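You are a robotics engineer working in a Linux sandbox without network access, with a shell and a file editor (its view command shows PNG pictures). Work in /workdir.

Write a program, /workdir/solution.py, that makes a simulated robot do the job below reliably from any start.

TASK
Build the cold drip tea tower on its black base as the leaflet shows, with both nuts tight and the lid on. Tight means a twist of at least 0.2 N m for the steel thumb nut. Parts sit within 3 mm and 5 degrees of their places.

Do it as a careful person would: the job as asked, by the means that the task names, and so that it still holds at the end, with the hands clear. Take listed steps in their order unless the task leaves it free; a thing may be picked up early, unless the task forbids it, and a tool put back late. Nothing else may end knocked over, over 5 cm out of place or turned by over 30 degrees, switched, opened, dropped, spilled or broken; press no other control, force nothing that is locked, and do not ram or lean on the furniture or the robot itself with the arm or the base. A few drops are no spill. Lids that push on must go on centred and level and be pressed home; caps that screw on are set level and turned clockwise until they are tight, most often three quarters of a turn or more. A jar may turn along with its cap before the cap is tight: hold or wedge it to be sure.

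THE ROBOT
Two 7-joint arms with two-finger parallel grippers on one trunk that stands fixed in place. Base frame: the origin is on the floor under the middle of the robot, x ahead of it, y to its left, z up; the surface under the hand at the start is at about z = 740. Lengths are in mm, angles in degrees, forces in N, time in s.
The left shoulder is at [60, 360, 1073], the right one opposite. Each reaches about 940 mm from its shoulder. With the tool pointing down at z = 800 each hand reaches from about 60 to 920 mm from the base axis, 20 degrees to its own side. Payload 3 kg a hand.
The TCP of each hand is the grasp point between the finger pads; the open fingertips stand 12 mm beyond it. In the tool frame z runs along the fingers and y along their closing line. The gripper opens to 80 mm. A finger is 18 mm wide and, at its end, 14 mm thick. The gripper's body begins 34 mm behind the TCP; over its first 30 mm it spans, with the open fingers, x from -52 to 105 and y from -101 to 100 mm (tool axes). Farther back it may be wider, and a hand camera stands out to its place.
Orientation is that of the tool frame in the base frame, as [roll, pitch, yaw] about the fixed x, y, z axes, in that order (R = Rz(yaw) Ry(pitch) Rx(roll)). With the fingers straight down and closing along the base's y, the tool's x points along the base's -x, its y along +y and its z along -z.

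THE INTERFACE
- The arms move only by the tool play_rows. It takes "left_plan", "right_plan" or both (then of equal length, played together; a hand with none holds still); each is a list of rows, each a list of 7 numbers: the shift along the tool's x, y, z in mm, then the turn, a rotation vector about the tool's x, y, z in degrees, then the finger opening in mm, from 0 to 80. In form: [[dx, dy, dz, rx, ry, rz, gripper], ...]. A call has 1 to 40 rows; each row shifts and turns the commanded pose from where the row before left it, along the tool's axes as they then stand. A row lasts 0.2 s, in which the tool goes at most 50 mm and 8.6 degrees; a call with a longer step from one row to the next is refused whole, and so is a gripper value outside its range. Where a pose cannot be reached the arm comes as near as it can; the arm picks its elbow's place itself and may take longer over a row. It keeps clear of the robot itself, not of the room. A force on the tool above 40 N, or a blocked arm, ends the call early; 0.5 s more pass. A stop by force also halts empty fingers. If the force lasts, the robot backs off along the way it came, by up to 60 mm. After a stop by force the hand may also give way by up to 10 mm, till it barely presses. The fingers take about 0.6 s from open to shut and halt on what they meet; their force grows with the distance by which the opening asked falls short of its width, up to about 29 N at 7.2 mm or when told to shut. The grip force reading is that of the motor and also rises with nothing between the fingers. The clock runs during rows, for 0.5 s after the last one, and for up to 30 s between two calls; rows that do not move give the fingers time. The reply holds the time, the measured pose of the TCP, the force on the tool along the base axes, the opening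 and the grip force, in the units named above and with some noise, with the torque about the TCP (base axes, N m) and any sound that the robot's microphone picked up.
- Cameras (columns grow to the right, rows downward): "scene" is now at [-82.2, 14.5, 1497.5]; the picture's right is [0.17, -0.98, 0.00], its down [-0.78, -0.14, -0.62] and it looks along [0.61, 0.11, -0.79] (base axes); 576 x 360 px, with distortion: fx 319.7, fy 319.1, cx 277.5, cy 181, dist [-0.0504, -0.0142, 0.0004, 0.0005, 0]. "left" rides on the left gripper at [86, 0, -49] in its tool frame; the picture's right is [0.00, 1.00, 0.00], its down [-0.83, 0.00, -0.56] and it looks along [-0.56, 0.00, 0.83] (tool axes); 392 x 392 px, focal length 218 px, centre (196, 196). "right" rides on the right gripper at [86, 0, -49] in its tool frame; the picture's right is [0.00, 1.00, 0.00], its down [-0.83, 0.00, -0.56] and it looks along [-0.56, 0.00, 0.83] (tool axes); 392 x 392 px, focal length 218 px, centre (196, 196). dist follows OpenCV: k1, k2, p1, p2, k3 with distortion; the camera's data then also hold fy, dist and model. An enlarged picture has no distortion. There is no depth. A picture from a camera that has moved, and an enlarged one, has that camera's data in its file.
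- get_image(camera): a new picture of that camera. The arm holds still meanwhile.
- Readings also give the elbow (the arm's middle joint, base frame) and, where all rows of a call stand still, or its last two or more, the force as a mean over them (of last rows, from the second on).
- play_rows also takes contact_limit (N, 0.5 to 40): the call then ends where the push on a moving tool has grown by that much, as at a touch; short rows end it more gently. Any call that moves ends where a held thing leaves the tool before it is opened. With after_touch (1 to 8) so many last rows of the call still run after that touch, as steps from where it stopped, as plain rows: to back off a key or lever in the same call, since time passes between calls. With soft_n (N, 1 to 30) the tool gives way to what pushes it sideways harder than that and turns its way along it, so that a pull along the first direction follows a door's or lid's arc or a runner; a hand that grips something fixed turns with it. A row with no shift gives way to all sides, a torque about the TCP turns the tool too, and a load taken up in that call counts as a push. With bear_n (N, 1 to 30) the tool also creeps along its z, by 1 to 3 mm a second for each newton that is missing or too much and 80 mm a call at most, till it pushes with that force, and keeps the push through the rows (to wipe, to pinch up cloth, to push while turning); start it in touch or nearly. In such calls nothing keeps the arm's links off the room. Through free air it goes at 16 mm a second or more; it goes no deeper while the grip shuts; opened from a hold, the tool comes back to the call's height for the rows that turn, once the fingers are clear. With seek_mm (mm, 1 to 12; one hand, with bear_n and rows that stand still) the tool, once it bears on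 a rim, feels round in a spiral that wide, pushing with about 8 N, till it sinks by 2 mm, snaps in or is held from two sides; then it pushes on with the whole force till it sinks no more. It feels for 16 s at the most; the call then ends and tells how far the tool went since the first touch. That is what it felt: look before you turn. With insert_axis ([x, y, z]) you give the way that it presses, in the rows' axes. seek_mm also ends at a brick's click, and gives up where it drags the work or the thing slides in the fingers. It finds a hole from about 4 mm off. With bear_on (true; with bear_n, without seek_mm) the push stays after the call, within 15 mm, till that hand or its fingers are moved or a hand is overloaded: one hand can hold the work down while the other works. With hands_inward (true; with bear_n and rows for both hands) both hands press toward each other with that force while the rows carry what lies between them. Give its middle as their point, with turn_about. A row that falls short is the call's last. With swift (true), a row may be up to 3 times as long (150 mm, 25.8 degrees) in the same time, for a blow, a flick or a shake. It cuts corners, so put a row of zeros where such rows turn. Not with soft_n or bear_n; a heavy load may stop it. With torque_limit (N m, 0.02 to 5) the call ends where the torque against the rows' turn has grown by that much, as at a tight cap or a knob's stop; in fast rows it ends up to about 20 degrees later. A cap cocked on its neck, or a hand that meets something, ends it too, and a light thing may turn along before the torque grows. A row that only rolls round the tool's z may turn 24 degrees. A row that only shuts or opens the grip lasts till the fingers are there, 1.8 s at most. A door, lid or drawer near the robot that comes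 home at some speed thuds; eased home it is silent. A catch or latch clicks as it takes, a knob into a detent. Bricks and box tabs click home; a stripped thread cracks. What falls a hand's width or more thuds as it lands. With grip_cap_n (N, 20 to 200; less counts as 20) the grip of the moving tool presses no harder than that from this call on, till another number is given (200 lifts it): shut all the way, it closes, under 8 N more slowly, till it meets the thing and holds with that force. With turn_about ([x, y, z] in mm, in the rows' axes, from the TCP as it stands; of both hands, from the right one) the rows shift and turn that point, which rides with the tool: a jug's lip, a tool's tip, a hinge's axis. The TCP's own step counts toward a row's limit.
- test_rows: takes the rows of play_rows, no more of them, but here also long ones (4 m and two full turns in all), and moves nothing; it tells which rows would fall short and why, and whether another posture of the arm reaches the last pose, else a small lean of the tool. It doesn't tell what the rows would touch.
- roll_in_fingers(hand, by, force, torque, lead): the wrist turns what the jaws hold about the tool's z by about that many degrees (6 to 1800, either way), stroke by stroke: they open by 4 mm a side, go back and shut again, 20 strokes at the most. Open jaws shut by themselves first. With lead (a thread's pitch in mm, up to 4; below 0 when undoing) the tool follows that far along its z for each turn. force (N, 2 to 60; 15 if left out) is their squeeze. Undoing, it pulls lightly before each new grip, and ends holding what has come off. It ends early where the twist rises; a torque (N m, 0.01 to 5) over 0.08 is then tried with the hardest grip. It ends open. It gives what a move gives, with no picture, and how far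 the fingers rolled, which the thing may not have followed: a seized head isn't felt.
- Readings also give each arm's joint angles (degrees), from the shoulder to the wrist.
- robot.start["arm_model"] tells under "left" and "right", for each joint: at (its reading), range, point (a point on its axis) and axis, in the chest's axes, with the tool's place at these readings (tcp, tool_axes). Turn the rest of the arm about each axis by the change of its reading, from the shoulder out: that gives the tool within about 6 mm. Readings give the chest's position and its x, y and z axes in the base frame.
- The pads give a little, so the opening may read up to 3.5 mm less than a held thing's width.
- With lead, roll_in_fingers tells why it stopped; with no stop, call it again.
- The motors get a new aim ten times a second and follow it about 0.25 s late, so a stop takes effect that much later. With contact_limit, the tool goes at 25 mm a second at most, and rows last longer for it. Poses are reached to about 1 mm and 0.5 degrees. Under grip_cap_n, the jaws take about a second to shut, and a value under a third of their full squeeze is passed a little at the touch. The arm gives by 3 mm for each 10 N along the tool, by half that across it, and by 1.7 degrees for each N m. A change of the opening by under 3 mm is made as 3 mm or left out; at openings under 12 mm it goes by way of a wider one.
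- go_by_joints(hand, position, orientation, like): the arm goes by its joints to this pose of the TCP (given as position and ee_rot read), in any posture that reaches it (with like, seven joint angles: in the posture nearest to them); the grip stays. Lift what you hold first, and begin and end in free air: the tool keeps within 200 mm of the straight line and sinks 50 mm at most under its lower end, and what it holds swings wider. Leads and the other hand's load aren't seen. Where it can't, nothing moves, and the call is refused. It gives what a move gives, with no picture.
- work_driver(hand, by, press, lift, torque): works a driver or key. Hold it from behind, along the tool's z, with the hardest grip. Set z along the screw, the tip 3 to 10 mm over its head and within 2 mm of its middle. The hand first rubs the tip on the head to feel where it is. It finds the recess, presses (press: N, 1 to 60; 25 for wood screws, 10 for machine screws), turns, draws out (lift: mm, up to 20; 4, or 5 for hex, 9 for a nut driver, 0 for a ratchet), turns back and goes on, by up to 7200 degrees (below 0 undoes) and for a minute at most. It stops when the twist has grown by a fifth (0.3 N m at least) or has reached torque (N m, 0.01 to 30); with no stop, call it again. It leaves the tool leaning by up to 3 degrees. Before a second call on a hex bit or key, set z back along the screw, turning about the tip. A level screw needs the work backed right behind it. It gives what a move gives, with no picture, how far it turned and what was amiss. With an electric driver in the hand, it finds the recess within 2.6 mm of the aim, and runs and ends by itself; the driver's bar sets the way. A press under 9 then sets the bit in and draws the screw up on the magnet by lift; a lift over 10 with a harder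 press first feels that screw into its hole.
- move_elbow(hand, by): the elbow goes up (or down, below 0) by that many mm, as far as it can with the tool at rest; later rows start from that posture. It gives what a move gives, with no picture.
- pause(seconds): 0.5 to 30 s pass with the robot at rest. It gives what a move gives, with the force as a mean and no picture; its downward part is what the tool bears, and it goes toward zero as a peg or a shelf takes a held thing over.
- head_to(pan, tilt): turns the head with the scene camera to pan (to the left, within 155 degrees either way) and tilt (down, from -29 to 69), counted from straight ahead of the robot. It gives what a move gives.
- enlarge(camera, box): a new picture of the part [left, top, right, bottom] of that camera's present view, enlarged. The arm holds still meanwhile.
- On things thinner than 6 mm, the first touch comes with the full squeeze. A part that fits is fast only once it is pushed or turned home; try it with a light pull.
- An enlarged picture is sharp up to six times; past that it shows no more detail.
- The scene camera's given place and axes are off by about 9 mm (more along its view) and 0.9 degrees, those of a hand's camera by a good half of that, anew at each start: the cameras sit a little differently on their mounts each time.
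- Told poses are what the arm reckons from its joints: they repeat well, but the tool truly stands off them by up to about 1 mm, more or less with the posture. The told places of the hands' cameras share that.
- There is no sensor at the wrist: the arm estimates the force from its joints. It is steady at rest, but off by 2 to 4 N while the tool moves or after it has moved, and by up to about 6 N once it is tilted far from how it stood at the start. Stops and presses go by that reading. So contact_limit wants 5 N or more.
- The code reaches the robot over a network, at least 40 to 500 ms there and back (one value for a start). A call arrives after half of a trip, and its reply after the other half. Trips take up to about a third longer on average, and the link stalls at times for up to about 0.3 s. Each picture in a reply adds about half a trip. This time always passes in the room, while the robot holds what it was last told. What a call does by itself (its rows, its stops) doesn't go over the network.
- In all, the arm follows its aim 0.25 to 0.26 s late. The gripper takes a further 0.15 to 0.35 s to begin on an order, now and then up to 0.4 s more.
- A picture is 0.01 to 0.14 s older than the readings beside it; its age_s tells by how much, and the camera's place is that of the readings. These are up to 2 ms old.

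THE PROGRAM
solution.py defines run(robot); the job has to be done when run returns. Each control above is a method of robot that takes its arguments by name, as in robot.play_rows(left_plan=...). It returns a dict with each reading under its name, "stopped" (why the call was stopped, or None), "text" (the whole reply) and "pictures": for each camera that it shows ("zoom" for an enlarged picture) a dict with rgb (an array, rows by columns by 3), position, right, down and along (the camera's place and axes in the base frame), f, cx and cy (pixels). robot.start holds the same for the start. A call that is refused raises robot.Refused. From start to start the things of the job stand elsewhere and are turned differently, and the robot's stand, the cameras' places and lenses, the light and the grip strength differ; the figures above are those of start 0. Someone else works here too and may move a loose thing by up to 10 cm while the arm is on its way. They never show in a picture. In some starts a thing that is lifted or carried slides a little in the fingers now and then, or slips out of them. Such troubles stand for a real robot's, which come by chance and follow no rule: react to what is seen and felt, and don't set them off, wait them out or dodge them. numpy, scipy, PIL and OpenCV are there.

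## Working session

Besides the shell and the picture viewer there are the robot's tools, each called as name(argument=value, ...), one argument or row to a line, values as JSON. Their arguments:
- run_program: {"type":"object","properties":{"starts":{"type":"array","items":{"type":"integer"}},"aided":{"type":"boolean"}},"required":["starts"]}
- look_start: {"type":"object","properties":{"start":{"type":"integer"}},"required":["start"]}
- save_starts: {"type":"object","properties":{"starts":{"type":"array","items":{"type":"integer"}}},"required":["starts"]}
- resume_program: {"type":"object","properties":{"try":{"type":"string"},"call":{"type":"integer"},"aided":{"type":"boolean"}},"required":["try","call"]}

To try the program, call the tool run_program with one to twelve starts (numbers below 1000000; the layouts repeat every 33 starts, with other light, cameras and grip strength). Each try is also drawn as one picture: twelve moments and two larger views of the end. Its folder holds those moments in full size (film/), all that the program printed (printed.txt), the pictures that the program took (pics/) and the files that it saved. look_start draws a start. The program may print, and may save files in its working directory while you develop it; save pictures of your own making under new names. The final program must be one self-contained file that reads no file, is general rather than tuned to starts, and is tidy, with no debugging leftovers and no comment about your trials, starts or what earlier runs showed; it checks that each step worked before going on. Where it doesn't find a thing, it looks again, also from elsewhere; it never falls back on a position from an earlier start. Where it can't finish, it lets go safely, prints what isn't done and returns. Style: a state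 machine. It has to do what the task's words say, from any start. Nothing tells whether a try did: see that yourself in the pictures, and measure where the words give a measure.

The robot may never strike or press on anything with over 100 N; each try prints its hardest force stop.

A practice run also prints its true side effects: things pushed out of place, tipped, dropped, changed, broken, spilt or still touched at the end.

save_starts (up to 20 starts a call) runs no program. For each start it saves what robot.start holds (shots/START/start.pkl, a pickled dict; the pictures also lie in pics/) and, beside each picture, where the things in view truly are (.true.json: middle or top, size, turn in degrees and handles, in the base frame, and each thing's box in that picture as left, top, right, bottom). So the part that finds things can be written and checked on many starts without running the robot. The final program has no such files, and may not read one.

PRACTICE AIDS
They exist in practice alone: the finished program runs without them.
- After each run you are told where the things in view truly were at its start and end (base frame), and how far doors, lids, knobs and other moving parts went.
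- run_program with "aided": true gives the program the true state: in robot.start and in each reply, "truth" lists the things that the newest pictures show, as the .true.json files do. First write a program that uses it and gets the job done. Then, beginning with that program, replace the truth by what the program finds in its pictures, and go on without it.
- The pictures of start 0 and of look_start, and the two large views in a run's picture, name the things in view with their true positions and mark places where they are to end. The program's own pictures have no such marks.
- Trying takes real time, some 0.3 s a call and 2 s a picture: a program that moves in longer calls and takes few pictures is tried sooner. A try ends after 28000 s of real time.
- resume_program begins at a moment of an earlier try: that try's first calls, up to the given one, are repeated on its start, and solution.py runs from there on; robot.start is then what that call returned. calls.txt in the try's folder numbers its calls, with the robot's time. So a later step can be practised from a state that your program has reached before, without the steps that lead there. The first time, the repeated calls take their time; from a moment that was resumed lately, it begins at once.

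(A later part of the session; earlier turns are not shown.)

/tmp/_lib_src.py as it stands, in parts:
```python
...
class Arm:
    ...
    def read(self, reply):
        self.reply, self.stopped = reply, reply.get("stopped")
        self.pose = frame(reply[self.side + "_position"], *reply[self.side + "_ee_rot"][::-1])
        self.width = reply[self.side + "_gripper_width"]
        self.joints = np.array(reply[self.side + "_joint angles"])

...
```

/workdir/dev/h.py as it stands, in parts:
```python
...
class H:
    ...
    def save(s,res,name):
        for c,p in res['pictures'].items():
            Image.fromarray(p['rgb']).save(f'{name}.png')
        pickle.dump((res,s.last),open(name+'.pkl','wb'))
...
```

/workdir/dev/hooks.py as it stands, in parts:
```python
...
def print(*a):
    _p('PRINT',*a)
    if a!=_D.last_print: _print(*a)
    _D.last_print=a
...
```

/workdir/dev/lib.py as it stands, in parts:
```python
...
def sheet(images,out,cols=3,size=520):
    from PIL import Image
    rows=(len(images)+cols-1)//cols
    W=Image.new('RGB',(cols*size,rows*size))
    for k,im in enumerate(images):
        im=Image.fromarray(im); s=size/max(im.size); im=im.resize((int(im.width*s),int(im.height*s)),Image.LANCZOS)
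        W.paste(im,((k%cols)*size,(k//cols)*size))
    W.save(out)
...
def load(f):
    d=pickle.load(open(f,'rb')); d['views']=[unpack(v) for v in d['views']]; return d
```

```bash
cd /workdir; grep -v "go_by_joints\|rows\|calibrate\|route\|leaflet\|confirm base" runs/036_start123/log.txt | cut -c1-200 | awk '/INJECTED DROP first/{f=1} f' | head -60; ls runs/036_start123 | grep -v "^[ods][0-9]"
```

```text
[ 628.1 c359] PRINT INJECTED DROP first tilt -7
[ 631.6 c361] STATE carry first nut cpu 59 pics 100
[ 633.0 c362] PRINT carry, first nut: the part has left the fingers
[ 633.0 c362] STATE recover first nut cpu 59 pics 100
[ 636.8 c365] STATE survey first nut cpu 59 pics 100
[ 684.8 c405]   accept find first nut False q [0.35 0.34 0.33 0.3 ] col 0.00 [ 961.8  -155.53  752.55] yaw 87.18 lean 90.00 moved  | truth-est [-570.93   52.53   -4.55] yaw 109.0 tilt 0
[ 684.8 c405]   accept find_in_tower first nut False q [0.34] col 0.00 [ 486.79 -147.17  950.03] yaw 19.52 lean 0.00 moved  | truth-est [ -95.79   52.17 -210.03] yaw 109.0 tilt 0
[ 684.8 c405]   accept find_on_top first nut True q [0.51 0.5  0.49 0.47] col 0.00 [ 522.76 -152.83  962.12] yaw 107.95 lean 90.01 moved  | truth-est [-133.9    65.54 -214.11] yaw 109.0 tilt 0
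[ 684.8 c405] STATE choose first nut cpu 147 pics 116
[ 684.8 c405]   choose first nut right RELAY w 25 tilt 50 gap 4 ease 44 [ 526.77 -167.29  967.09] part lean 90
[ 684.8 c405] STATE approach first nut cpu 148 pics 116
[ 732.0 c415]   accept inspect first nut False q [0.44 0.36 0.35 0.34] col 0.00 [ 539.85 -149.85  955.81] yaw 68.94 lean 47.00 moved [17.09  2.98 -6.31] | truth-est [-150.95   49.39 -213.26] yaw 109.0
[ 732.0 c415] STATE look_around first nut cpu 151 pics 117
[ 732.0 c416]   accept find first nut False q [0.93 0.93 0.72 0.7 ] col 0.00 [390.84 -95.18 739.87] yaw 0.53 lean 0.00 moved  | truth-est [0.16 0.18 0.13] yaw 109.0 tilt 0
[ 732.0 c416] PRINT look_around, first nut: the part is not where it was
[ 732.0 c416] STATE recover first nut cpu 162 pics 118
[ 749.5 c420]   accept find_in_tower first nut False q [0.44] col 0.00 [ 488.87 -148.91  960.46] yaw 24.86 lean 1.25 moved  | truth-est [ -98.03   53.85 -220.46] yaw 109.0 tilt 0
[ 749.5 c420] STATE survey first nut cpu 162 pics 119
[ 791.9 c457]   accept find first nut False q [0.37 0.32 0.3  0.3 ] col 0.03 [ 955.08 -116.98  753.02] yaw -165.79 lean 90.00 moved  | truth-est [-563.05   14.05   -5.02] yaw 109.0 tilt 0
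[ 791.9 c457]   accept find_in_tower first nut False q [0.33] col 0.00 [ 486.74 -147.04  950.01] yaw 20.33 lean 0.00 moved  | truth-est [ -95.74   52.04 -210.01] yaw 109.0 tilt 0
[ 791.9 c457]   accept find_on_top first nut True q [0.56 0.49 0.45 0.41] col 0.00 [ 601.91 -137.53  863.07] yaw -75.18 lean 47.00 moved  | truth-est [-212.41   48.19 -120.53] yaw 109.0 tilt 0
[ 791.9 c457] STATE choose first nut cpu 257 pics 135
[ 791.9 c457]   choose first nut right RELAY w 25 tilt 49 gap 4 ease 60 [ 607.79 -159.74  874.58] part lean 47
[ 791.9 c457] STATE approach first nut cpu 258 pics 135
[ 839.7 c468] STATE grasp first nut cpu 258 pics 137
[ 845.2 c470]   lower TOUCH 
[ 845.2 c470] PRINT grasp, first nut: the hand met something on its way to the part
[ 845.2 c470] STATE recover first nut cpu 258 pics 137
[ 849.1 c474]   accept find_in_tower first nut False q [0.42] col 0.00 [ 484.29 -152.15  949.99] yaw 3.88 lean 0.00 moved  | truth-est [ -93.29   57.15 -209.99] yaw 109.0 tilt 0
[ 849.1 c474] STATE survey first nut cpu 259 pics 138
[ 889.6 c510]   accept find first nut False q [0.37 0.33 0.32 0.28] col 0.03 [ 961.87 -116.02  753.23] yaw 97.09 lean 90.00 moved  | truth-est [-569.92   13.08   -5.23] yaw 109.0 tilt 0
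[ 889.6 c510]   accept find_in_tower first nut False q [0.35] col 0.00 [ 486.81 -147.98  950.03] yaw 25.27 lean 0.00 moved  | truth-est [ -95.81   52.98 -210.03] yaw 109.0 tilt 0
[ 889.6 c510]   accept find_on_top first nut False q [0.5  0.48 0.46 0.42] col 0.00 [ 602.55 -137.13  863.03] yaw -75.43 lean 47.00 moved  | truth-est [-213.02   47.79 -120.49] yaw 109.0 tilt 0
[ 944.0 c531]   accept find first nut False q [0.36 0.35 0.34 0.32] col 0.03 [ 963.04 -115.88  752.58] yaw 97.28 lean 90.00 moved  | truth-est [-571.08   12.94   -4.58] yaw 109.0 tilt 0
[ 944.0 c531]   accept find_in_tower first nut False q [0.27] col 0.00 [ 487.03 -148.12  949.86] yaw 21.06 lean 0.00 moved  | truth-est [ -96.03   53.12 -209.86] yaw 109.0 tilt 0
[ 944.0 c531]   accept find_on_top first nut False q [0.41 0.39 0.39 0.39] col 0.00 [ 503.68 -158.77  962.82] yaw 105.36 lean 90.01 moved  | truth-est [-114.74   71.5  -214.82] yaw 109.0 tilt 0
[ 996.7 c551]   accept find first nut False q [0.37 0.33 0.31 0.31] col 0.00 [ 961.6 -155.4  752.8] yaw 86.48 lean 90.00 moved  | truth-est [-570.83   52.41   -4.8 ] yaw 109.0 tilt 0
[ 996.7 c551]   accept find_in_tower first nut False q [0.23] col 0.00 [ 487.31 -149.16  950.94] yaw 20.43 lean 0.00 moved  | truth-est [ -96.31   54.16 -210.94] yaw 109.0 tilt 0
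[ 996.7 c551]   accept find_on_top first nut True q [0.39 0.36 0.35 0.35] col 0.00 [ 477.45 -165.83  962.65] yaw 103.75 lean 90.01 moved  | truth-est [ -88.56   78.55 -214.65] yaw 109.0 tilt 0
[ 996.7 c551] STATE choose first nut cpu 587 pics 170
[ 996.7 c551]   choose first nut right RELAY w 25 tilt 50 gap 5 ease 35 [ 481.41 -180.3   967.62] part lean 90
[ 996.7 c551] STATE approach first nut cpu 589 pics 170
[1040.0 c560]   accept inspect first nut True q [0.66 0.64 0.62 0.54] col 0.00 [ 489.87 -170.2   962.65] yaw -165.02 lean 90.01 moved [12.42 -4.37  0.  ] | truth-est [ -91.15   77.29 -214.65] yaw 109.
[1040.0 c561] STATE choose first nut cpu 592 pics 172
[1040.0 c561]   choose first nut left RELAY w 25 tilt 45 gap 9 ease 70 [ 463.81 -177.24  967.87] part lean 90
[1040.0 c561] STATE approach first nut cpu 593 pics 172
[1059.9 c571]   accept inspect first nut False q [0.4  0.36 0.35 0.34] col 0.00 [ 495.   -193.12  963.1 ] yaw -73.88 lean 90.01 moved [  5.12 -22.92   0.45] | truth-est [-101.74   90.45 -215.09] yaw 1
[1059.9 c571] STATE look_around first nut cpu 596 pics 173
[1059.9 c572]   accept first nut no fits
[1059.9 c572] PRINT look_around, first nut: the part is not where it was
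[1059.9 c572] STATE recover first nut cpu 601 pics 174
[1071.1 c575] STATE survey first nut cpu 601 pics 174
[1119.6 c615]   accept find first nut False q [0.37 0.35 0.32 0.31] col 0.02 [967.37 -83.11 752.65] yaw 95.15 lean 90.00 moved  | truth-est [-577.33   -3.94   -4.65] yaw 109.0 tilt 0
[1119.6 c615]   accept find_in_tower first nut False q [0.27] col 0.00 [ 487.77 -149.82  949.99] yaw 25.40 lean 0.00 moved  | truth-est [ -96.77   54.82 -209.99] yaw 109.0 tilt 0
[1119.6 c615]   accept find_on_top first nut True q [0.53 0.47 0.43 0.41] col 0.00 [ 588.17 -125.22  862.88] yaw -75.93 lean 47.01 moved  | truth-est [-198.59   35.9  -120.33] yaw 109.0 tilt 0
[1119.6 c615] STATE choose first nut cpu 689 pics 190
[1119.6 c615] PRINT choose, first nut: neither hand can get at the part
[1119.6 c615] STATE recover first nut cpu 692 pics 190
[1152.9 c617] STATE survey first nut cpu 692 pics 190
[1202.0 c657]   accept find first nut False q [0.4  0.36 0.36 0.35] col 0.03 [ 962.78 -116.1   753.15] yaw -8.54 lean 90.00 moved  | truth-est [-570.76   13.17   -5.15] yaw 109.0 tilt 0
calls.txt
film
film.png
log.txt
pics
printed.txt
solution.py
```

```bash
cd /workdir; grep -v "calibrate\|route\|leaflet\|confirm base" runs/036_start123/log.txt | cut -c1-200 | grep -B14 -A12 "INJECTED DROP first"; cat > dev/t63.py <<'E'
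exec(open('/workdir/dev/lib.py').read())
fs=sorted(glob.glob('/workdir/runs/036_start123/d*survey*')); print(fs[:6])
d=load([f for f in fs][int(sys.argv[1])]); print({k:v[:3,3].round() for k,v in d['places'].items()}, d['built']); print([(t['name'],t['centre']) for t in d['truth']])
sheet([v.rgb for v in d['views'][:16]],'/workdir/v/a.png',4,400)
E
python3 dev/t63.py 3
```

```text
[ 610.7 c351]     rows2 l [311.1, -172.3, 856.2] [-179.9, 0.1, -61.1] F [0.8, 1.7, -0.2] M [-0.06, 0.21, -0.03] w 47.6 j [62, 25, 2, 119, -2, 36, -175]  
[ 614.1 c352]     rows13 l [311.3, -172.4, 791.6] [-179.9, 0.1, -61.1] F [0.4, -0.3, 1.5] M [0.15, 0.14, -0.02] w 47.6 j [62, 33, 3, 118, -3, 30, -174]  
[ 614.1 c352]   lower free 
[ 614.1 c353]   accept inspect first nut True q [0.99 0.99 0.64 0.63] col 0.97 [ 311.61 -172.31  740.39] yaw -4.55 lean 0.00 moved [ 0.16 -0.09  0.01] | truth-est [-0.61  1.31 -0.39] yaw -49.0 tilt 0
[ 614.1 c353]   steer err [ 0.31  0.09 -0.21] [-0.14  0.04 -0.13]
[ 621.5 c354]     rows15 l [311.3, -172.0, 756.6] [-179.9, 0.1, -61.1] F [0.4, 0.3, 1.9] M [0.21, 0.18, 0.04] w 47.6 j [61, 38, 3, 116, -4, 26, -173]  
[ 621.5 c354]   lower free 
[ 621.5 c355]   accept confirm first nut True q [0.98] col 0.82 [ 311.26 -172.48  740.13] yaw -4.33 lean 0.00 moved [-0.34 -0.17 -0.26] | truth-est [-0.26  1.48 -0.13] yaw -49.0 tilt 0
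[ 621.5 c355]   steer err [-0.04 -0.48 -0.47] [-0.14  0.04 -0.13]
[ 623.3 c356]     rows1 l [311.4, -172.0, 756.8] [-179.9, 0.1, -61.1] F [0.3, 0.3, 1.9] M [0.21, 0.17, 0.04] w 25.5 j [61, 38, 3, 116, -4, 26, -173]  
[ 624.4 c357]     rows1 l [311.4, -172.0, 756.8] [180.0, 0.1, -61.1] F [0.5, 0.3, 1.9] M [0.21, 0.19, 0.05] w 24.4 j [61, 38, 3, 116, -4, 26, -173]  
[ 624.4 c357] STATE lift first nut cpu 59 pics 100
[ 626.5 c358]     rows7 l [310.9, -171.7, 857.0] [-179.9, 0.1, -61.0] F [0.3, 0.9, 1.3] M [-0.13, -0.12, -0.14] w 24.4 j [61, 25, 4, 119, -3, 36, -174]  
[ 628.1 c359]     rows4 l [311.0, -171.9, 902.6] [-180.0, 7.4, -61.1] F [0.9, -0.7, -1.2] M [0.17, 0.23, -0.23] w 24.4 j [60, 23, 5, 112, -2, 52, -175]  
[ 628.1 c359] PRINT INJECTED DROP first tilt -7
[ 629.9 c360]     rows3 l [310.9, -171.9, 902.8] [-180.0, 7.4, -61.1] F [0.9, -0.8, -0.9] M [0.16, 0.23, -0.21] w 42.6 j [60, 23, 5, 112, -2, 52, -175]  ['heard: thud, thud']
[ 631.6 c361]     rows3 l [310.9, -171.9, 902.8] [-180.0, 7.4, -61.1] F [0.9, -0.7, -0.8] M [0.18, 0.23, -0.21] w 13.6 j [60, 23, 5, 112, -2, 52, -175]  
[ 631.6 c361] STATE carry first nut cpu 59 pics 100
[ 633.0 c362]     go_by_joints l [311.1, -171.8, 1005.1] [-180.0, 7.3, -61.1] F [-0.2, -0.8, -0.1] M [0.23, -0.12, -0.09] w 13.6 j [61, 14, 4, 108, 0, 65, -176]  
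[ 633.0 c362] PRINT carry, first nut: the part has left the fingers
[ 633.0 c362] STATE recover first nut cpu 59 pics 100
[ 633.9 c363]     rows1 l [311.2, -171.9, 1005.0] [180.0, 7.4, -61.1] F [-0.2, -0.9, 0.0] M [0.23, -0.12, -0.08] w 13.6 j [61, 15, 4, 108, 0, 65, -176]  
[ 635.2 c364]     rows1 l [311.1, -171.8, 1005.3] [180.0, 7.4, -61.1] F [0.0, -1.2, 1.0] M [0.25, -0.02, -0.3] w 31.6 j [61, 15, 4, 108, 0, 65, -176]  
[ 636.8 c365]     rows4 l [311.0, -171.6, 1030.2] [180.0, 7.4, -61.1] F [0.9, -0.4, -0.4] M [0.32, 0.07, -0.09] w 31.6 j [61, 13, 4, 106, 0, 68, -176]  
[ 636.8 c365] STATE survey first nut cpu 59 pics 100
[ 638.5 c366]     go_by_joints l [311.1, -171.9, 1220.0] [-180.0, 7.3, -61.1] F [-0.3, -0.3, -0.2] M [0.06, 0.01, -0.18] w 31.6 j [64, 11, 1, 81, 0, 95, -176]  
[ 641.1 c367]     go_by_joints l [498.7, 225.7, 1220.1] [179.9, 3.9, 59.6] F [0.5, -0.8, 0.0] M [0.12, -0.07, 0.03] w 31.6 j [18, -18, -2, 116, 3, 83, -105]  
['/workdir/runs/036_start123/d010_survey.pkl', '/workdir/runs/036_start123/d064_survey.pkl', '/workdir/runs/036_start123/d080_survey.pkl', '/workdir/runs/036_start123/d088_survey.pkl', '/workdir/runs/036_start123/d094_survey.pkl', '/workdir/runs/036_start123/d099_survey.pkl']
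{'base': array([ 548., -133.,  740.]), 'leaflet': array([690., 187., 741.]), 'blue glass': array([275., -63., 739.]), 'lid': array([ 291., -264.,  740.]), 'second nut': array([391., -95., 740.]), 'flask': array([ 548., -133.,  764.]), 'dark shelf': array([ 549., -134.,  843.]), 'green glass': array([ 548., -134.,  835.]), 'sieve': array([ 549., -134.,  863.]), 'pale shelf': array([ 548., -133.,  936.]), 'first nut': array([ 602., -138.,  863.])} ['flask', 'dark shelf', 'green glass', 'sieve', 'pale shelf']
[('tea tower base', [548.0, -133.0, 852.0]), ('amber tea flask', [548.0, -133.0, 797.0]), ('green leaf glass', [548.0, -134.0, 874.0]), ('blue water glass', [275.0, -63.0, 786.0]), ('dark lower shelf', [549.0, -134.0, 851.0]), ('pale upper shelf', [548.0, -132.0, 943.0]), ('leaf sieve', [549.0, -133.0, 892.0]), ('wooden tower lid', [291.0, -264.0, 756.0]), ('steel thumb nut', [215.0, 46.0, 54.0]), ('steel thumb nut', [391.0, -95.0, 748.0]), ('tea tower leaflet', [689.0, 188.0, 873.0])]
```

View /workdir/runs/036_start123/film.png

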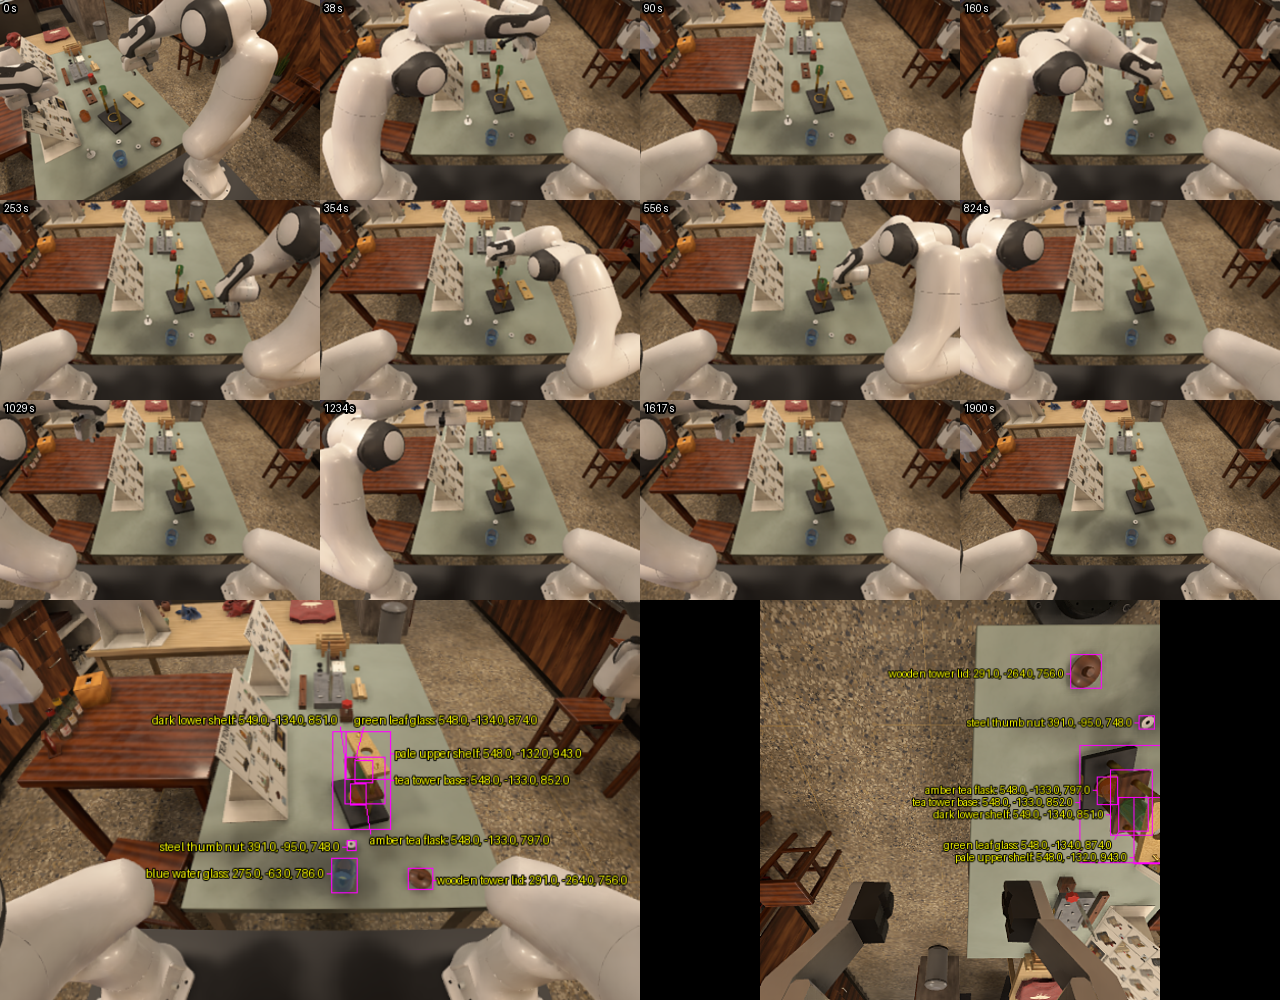

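```bash
cd /workdir; sed -n 40,80p dev/lib.py; ls runs/036_start127/ | grep "^[od]0" | tail -12; python3 - <<'E'
from PIL import Image
import glob
fs=sorted(glob.glob('/workdir/runs/036_start127/o*'))[-3:]
ps=sorted(glob.glob('/workdir/runs/036_start127/pics/*.png'))[-5:]
print(fs,ps)
W=Image.new('RGB',(1500,1000))
for i,f in enumerate(fs): W.paste(Image.open(f).resize((500,500)),(i*500,0))
for i,f in enumerate(ps[::2]): W.paste(Image.open(f).resize((500,500)),(i*500,500))
W.save('/workdir/v/a.png')
E
```

```text
    for b in extra:
        for h in b.shape.hulls:
            cv2.polylines(im,[cv2.convexHull(px(apply(b.pose,h)).astype(np.int32))],True,(0,0,255),1)
    for y in (360,-360): cv2.circle(im,tuple(px(np.array([60,y])).astype(int).tolist()),int(800*0.7),(0,160,0),1)
    cv2.putText(im,title,(5,20),0,0.7,(0,0,0),2)
    return im
def unpack(d):
    cam=Camera(); cam.mount=d['mount']; cam.tints=list(d['tints'])
    t=d['told']; v=View(dict(rgb=d['rgb'],right=t[:3,0],down=t[:3,1],along=t[:3,2],position=t[:3,3],f=d['focal'][0],cx=d['centre'][0],cy=d['centre'][1]),cam)
    v.nominal=d['nominal']; v.pose=v.nominal@cam.mount; v.eye=v.pose[:3,3]; v.tool=d['tool']
    v.riders=[Body(s,inverse(CAMERA_MOUNT)) for s in (HOUSING,finger_shape(round(d['width'])))]
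    return v
def load(f):
    d=pickle.load(open(f,'rb')); d['views']=[unpack(v) for v in d['views']]; return d
o006_find_lid.jpg
o007_find_sieve.jpg
o008_find_first_nut.jpg
o009_find_second_nut.jpg
o011_confirm_flask.jpg
o012_confirm_flask.jpg
o013_confirm_flask.jpg
o014_held_flask.jpg
o015_confirm_base.jpg
o016_find_flask.jpg
o018_inspect_flask.jpg
o019_inspect_flask.jpg
['/workdir/runs/036_start127/o016_find_flask.jpg', '/workdir/runs/036_start127/o018_inspect_flask.jpg', '/workdir/runs/036_start127/o019_inspect_flask.jpg'] ['/workdir/runs/036_start127/pics/173_zoom.png', '/workdir/runs/036_start127/pics/174_right.png', '/workdir/runs/036_start127/pics/178_zoom.png', '/workdir/runs/036_start127/pics/179_right.png', '/workdir/runs/036_start127/pics/182_zoom.png']
```

View /workdir/v/a.png

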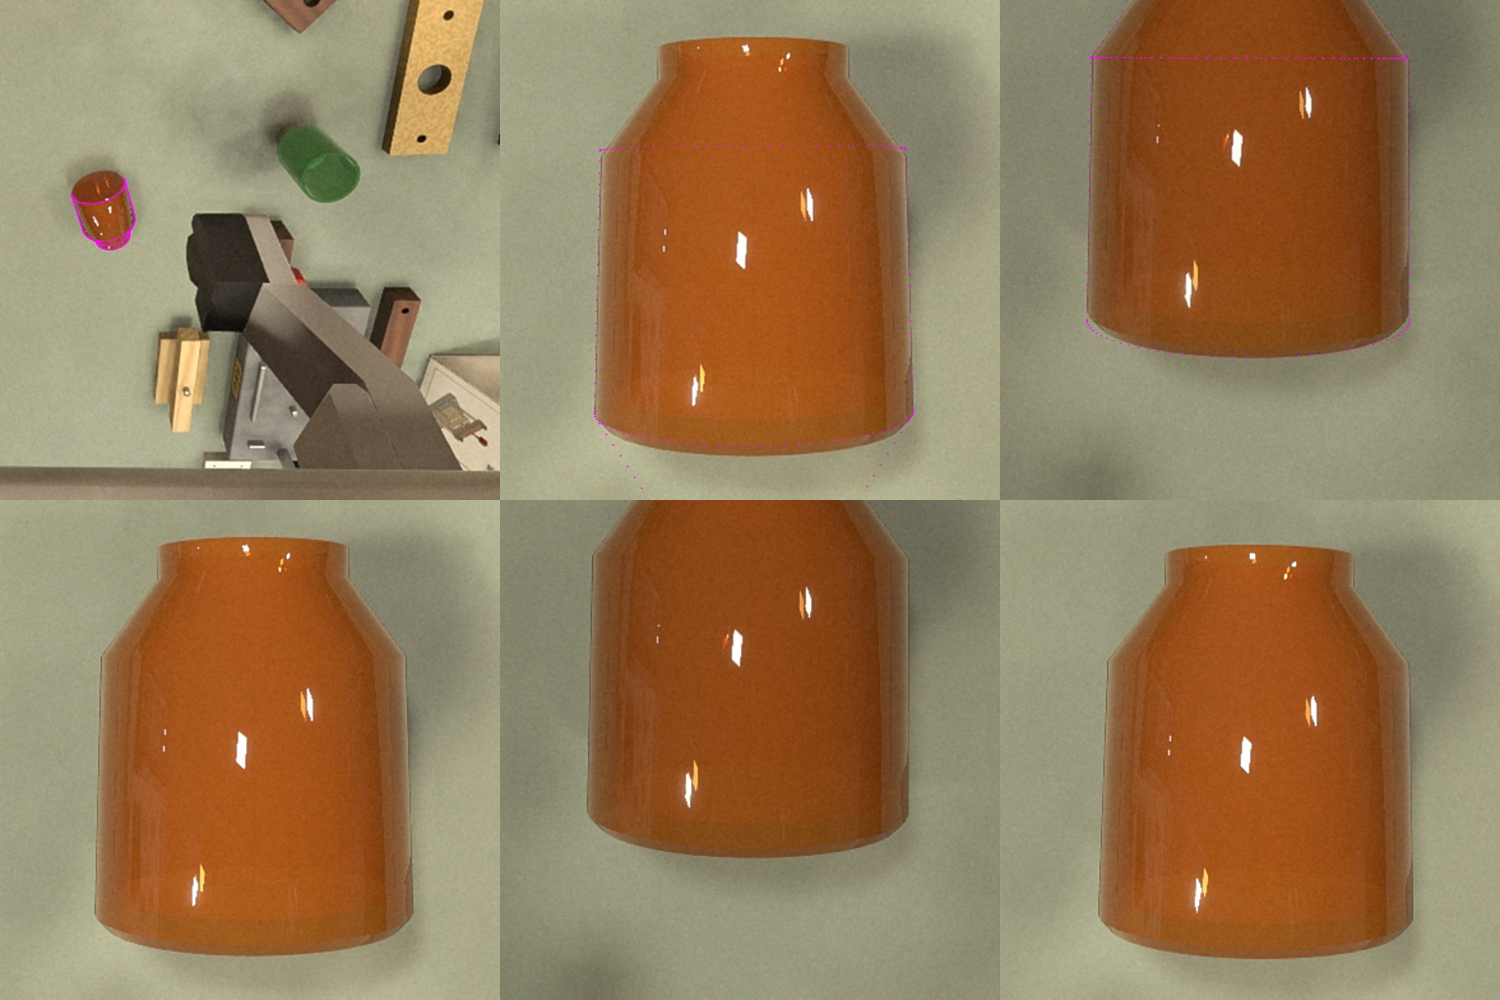

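```bash
cd /workdir; cat dev/sub.py; cat dev/t57.py; cat dev/t53.py; cat dev/t54.py; cat dev/t56.py
```

```text
def sub(f,a,b):
    f='/workdir/'+f; s=open(f).read(); assert a in s,(f,a[:80]); assert s.count(a)==1,('many',a[:80]); open(f,'w').write(s.replace(a,b))
"survey dumps of run 035 (and others): find_all for the present part"
exec(open('/workdir/dev/lib.py').read())
import re
for run,name,idx in eval(sys.argv[1]):
    fs=sorted(glob.glob(f'/workdir/runs/{run}/d*survey*'))
    for i in idx:
        d=load(fs[i]); sc=Scene(); sc.places,sc.built=dict(d['places']),d['built']; sc.places.pop(name,None); sc.disturbed=True
        sc.find_table(d['views']); t=time.time(); q=[]; acc=sc.accept
        def a(n,views,fits,held=()): q.append(sorted((round(f.quality,2) for f in fits),reverse=True)[:2]); return acc(n,views,fits,held)
        sc.accept=a
        r1=sc.find(name,d['views'],fallen=True); t1=time.time(); p1=r1 and sc.middle(name).round(); sc.places.pop(name,None)
        r2=sc.find_on_top(name,d['views']); p2=r2 and (sc.middle(name).round(),round(lean(sc.places[name])))
        print(run,name,i,len(d['views']),'table',p1,'top',p2,q,f'{t1-t:.0f}s {time.time()-t1:.0f}s',flush=True)
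"survey set (dumps only) and close-up set"
exec(open('/workdir/dev/fallen_set.py').read().split("    for run,k,name,lo,hi")[0])
for i,(tag,name,V,P,built,xy) in enumerate(dumps()):
    sc=Scene(); sc.places,sc.built=P,built; sc.find_table(V); t=time.time()
    ok=sc.find(name,V,fallen=True)
    if ok:
        b=sc.body(name); mid=apply(b.pose,b.shape.middle)[:2]; print(tag,name,len(V),'found',mid.round(),'true',xy.round(),f'L{lean(b.pose):.0f} b{bearing(b.pose[:3,2]):.0f}',f'{time.time()-t:.0f}s',flush=True)
    else: print(tag,name,len(V),'NOT FOUND',xy,flush=True)
exec(open('/workdir/dev/set107.py').read())
sh=SHAPES['second nut']; S=set107()
for off in ((3.3,-2.4),(-1,1.7),(-6,-5)):
    t=time.time(); res=[]
    for n,v,T in S:
        sc=Scene(); sc.places['second nut']=frame(np.r_[apply(T,sh.middle)[:2]+off,TABLE]); ok=sc.inspect('second nut',[v]); p=sc.places['second nut']
        res.append('-' if not ok else 'n' if p[:3,2]@T[:3,2]<0.97 else 'Y' if length((p-T)[:3,3])<2.5 else 'o')
    print(''.join(res),f'{(time.time()-t)/len(S):.1f}s',flush=True)
out=[]
for n,v,T in S:
    sc=Scene(); sc.places['second nut']=shifted(T,(1,-1,0)); ok=sc.confirm('second nut',[v]); out.append(round(apart(sc.places['second nut'],T)[0],1) if ok else None)
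print(out)
"111: propped sieve close-ups"
exec(open('/workdir/dev/lib.py').read())
ims=[]
for f in sorted(glob.glob('/workdir/runs/035_start111/d*measure*')):
    d=load(f)
    if d['name']!='sieve' or d['prior'] is None or d['prior'][0,3]<700 or lean(d['prior'])<10: continue
    sc=Scene(); sc.places,sc.built=dict(d['before']),d['built']; t=time.time()
    q=[]; acc=sc.accept
    def a(name,views,fits,held=()): q.extend((round(f.quality,2),round(lean(f.pose))) for f in fits); return acc(name,views,fits,held)
    sc.accept=a
    ok=sc.inspect('sieve',d['views']); p=sc.places['sieve']
    T=[x for x in d['truth'] if 'sieve' in x['name']]
    print(f[-16:],ok,q,sc.middle('sieve').round(),f'L{lean(p):.0f} b{bearing(p[:3,2]):.0f}',T and (T[0]['centre'],T[0]['tilt']),f'{time.time()-t:.1f}s',flush=True)
    ims.append(overlay(d['views'][0],[sc.body('sieve')]))
sheet(ims[:20],'/workdir/v/a.png',5,280)
```

```bash
cd /workdir; grep -h "find_on_top .* True" runs/0[23]*_start*/log.txt | cut -c1-220 | awk '{print}' | head -40
```

```text
[ 440.4 c229]   accept find_on_top flask True q [0.52 0.39 0.35 0.33] col 0.00 [393.92 -21.49 830.01] yaw -180.00 lean 180.00 moved  | truth-est [573.08 195.49 -24.01] yaw -78.0 tilt 0
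[1111.1 c533]   accept find_on_top flask True q [0.53 0.31 0.3  0.3 ] col 0.00 [393.81 -21.32 829.93] yaw -180.00 lean 180.00 moved  | truth-est [573.19 195.32 -23.93] yaw -78.0 tilt 0
[ 684.8 c405]   accept find_on_top first nut True q [0.51 0.5  0.49 0.47] col 0.00 [ 522.76 -152.83  962.12] yaw 107.95 lean 90.01 moved  | truth-est [-133.9    65.54 -214.11] yaw 109.0 tilt 0
[ 791.9 c457]   accept find_on_top first nut True q [0.56 0.49 0.45 0.41] col 0.00 [ 601.91 -137.53  863.07] yaw -75.18 lean 47.00 moved  | truth-est [-212.41   48.19 -120.53] yaw 109.0 tilt 0
[ 996.7 c551]   accept find_on_top first nut True q [0.39 0.36 0.35 0.35] col 0.00 [ 477.45 -165.83  962.65] yaw 103.75 lean 90.01 moved  | truth-est [ -88.56   78.55 -214.65] yaw 109.0 tilt 0
[1119.6 c615]   accept find_on_top first nut True q [0.53 0.47 0.43 0.41] col 0.00 [ 588.17 -125.22  862.88] yaw -75.93 lean 47.01 moved  | truth-est [-198.59   35.9  -120.33] yaw 109.0 tilt 0
[1202.0 c657]   accept find_on_top first nut True q [0.52 0.46 0.45 0.41] col 0.00 [ 588.49 -125.52  862.88] yaw -75.87 lean 47.01 moved  | truth-est [-198.91   36.19 -120.34] yaw 109.0 tilt 0
[1283.6 c699]   accept find_on_top first nut True q [0.57 0.48 0.43 0.42] col 0.00 [ 601.21 -136.96  863.06] yaw -75.42 lean 47.00 moved  | truth-est [-211.69   47.62 -120.52] yaw 109.0 tilt 0
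[1381.9 c752]   accept find_on_top first nut True q [0.53 0.47 0.43 0.4 ] col 0.00 [ 601.23 -138.02  863.04] yaw -76.01 lean 47.00 moved  | truth-est [-211.65   48.7  -120.5 ] yaw 109.0 tilt 0
[1584.5 c845]   accept find_on_top first nut True q [0.43 0.41 0.38 0.35] col 0.00 [ 472.81 -180.49  870.43] yaw -19.37 lean 90.00 moved  | truth-est [ -74.25   82.87 -122.43] yaw 109.0 tilt 0
```

```bash
cd /workdir; for f in runs/0*_start*/printed.txt; do if ! grep -q INJECTED $f; then n=$(grep -c "left the fingers" $f); if [ $n -gt 0 ]; then echo "$(basename $(dirname $f)): $(grep "left the fingers" $f | sed 's/: the part has left the fingers//' | tr '\n' ';') => $(grep -h "tower is built\|Not done" $f | cut -c1-30)"; fi; fi; done; ls runs | sed 's/_.*//' | uniq -c | tr '\n' ' '
```

```text
010_start3: sieve, grasp; => Not done: sieve, pale shelf, f
011_start1: dark shelf, carry;second nut, grasp; => The tower is built.
011_start5: green glass, grasp; => Not done: green glass, sieve, 
011_start9: pale shelf, grasp;blue glass, grasp; => Not done: blue glass, lid
014_start33: lift, sieve; => Not done; these are not in the
014_start34: set_down, dark shelf;carry, pale shelf;lift, second nut; => Not done; these are not in the
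017_start42: lift, lid; => The tower is built.
017_start44: lift, dark shelf;insert, dark shelf;lift, pale shelf;lift, blue glass;lift, lid; => The tower is built.
020_start50: lift, lid; => The tower is built.
020_start51: lift, sieve; => Not done; these are not in the
020_start53: lift, green glass; => The tower is built.
020_start55: lift, dark shelf; => The tower is built.
021_start63: lift, green glass; => The tower is built.
021_start67: lift, lid; => The tower is built.
021_start70: lift, dark shelf;lift, sieve;set_down, sieve; => The tower is built.
022_start72: lift, flask; => Not done; these are not in the
022_start73: lift, flask; => The tower is built.
022_start77: lift, sieve;set_down, sieve;set_down, sieve;carry, second nut;set_down, second nut; => The tower is built.
022_start78: lift, pale shelf; => The tower is built.
022_start79: lift, dark shelf;lift, sieve; => Not done; these are not in the
022_start80: lift, pale shelf; => The tower is built.
022_start81: carry, flask; => Not done; these are not in the
025_start87: lift, lid; => The tower is built.
025_start92: carry, lid; => The tower is built.
025_start95: lift, first nut;lift, lid; => The tower is built.
025_start96: lift, flask; => The tower is built.
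026_start72: lift, second nut;lift, lid; => The tower is built.
026_start79: set_down, dark shelf;lift, green glass;carry, pale shelf;lift, lid; => The tower is built.
026_start81: lift, flask; => The tower is built.
026_start95: lift, flask; => Not done; these are not in the
033_start95: lift, pale shelf;carry, blue glass;lift, blue glass; => The tower is built.
034_start103: lift, blue glass; => The tower is built.
034_start104: lift, first nut; => The tower is built.
034_start105: lift, flask;lift, second nut;lift, blue glass; => The tower is built.
034_start107: lift, second nut; => Not done; these are not in the
034_start109: carry, sieve;lift, pale shelf;set_down, second nut;lift, blue glass; => The tower is built.
      1 003       1 004       1 005       1 006       1 007       1 008       1 009       3 010      12 011       1 012       1 013       2 014       1 015       6 016       6 017       1 018       1 019      12 020      12 021      12 022       1 023       3 024      12 025       7 026       2 033      12 034       8 035      10 036 
```

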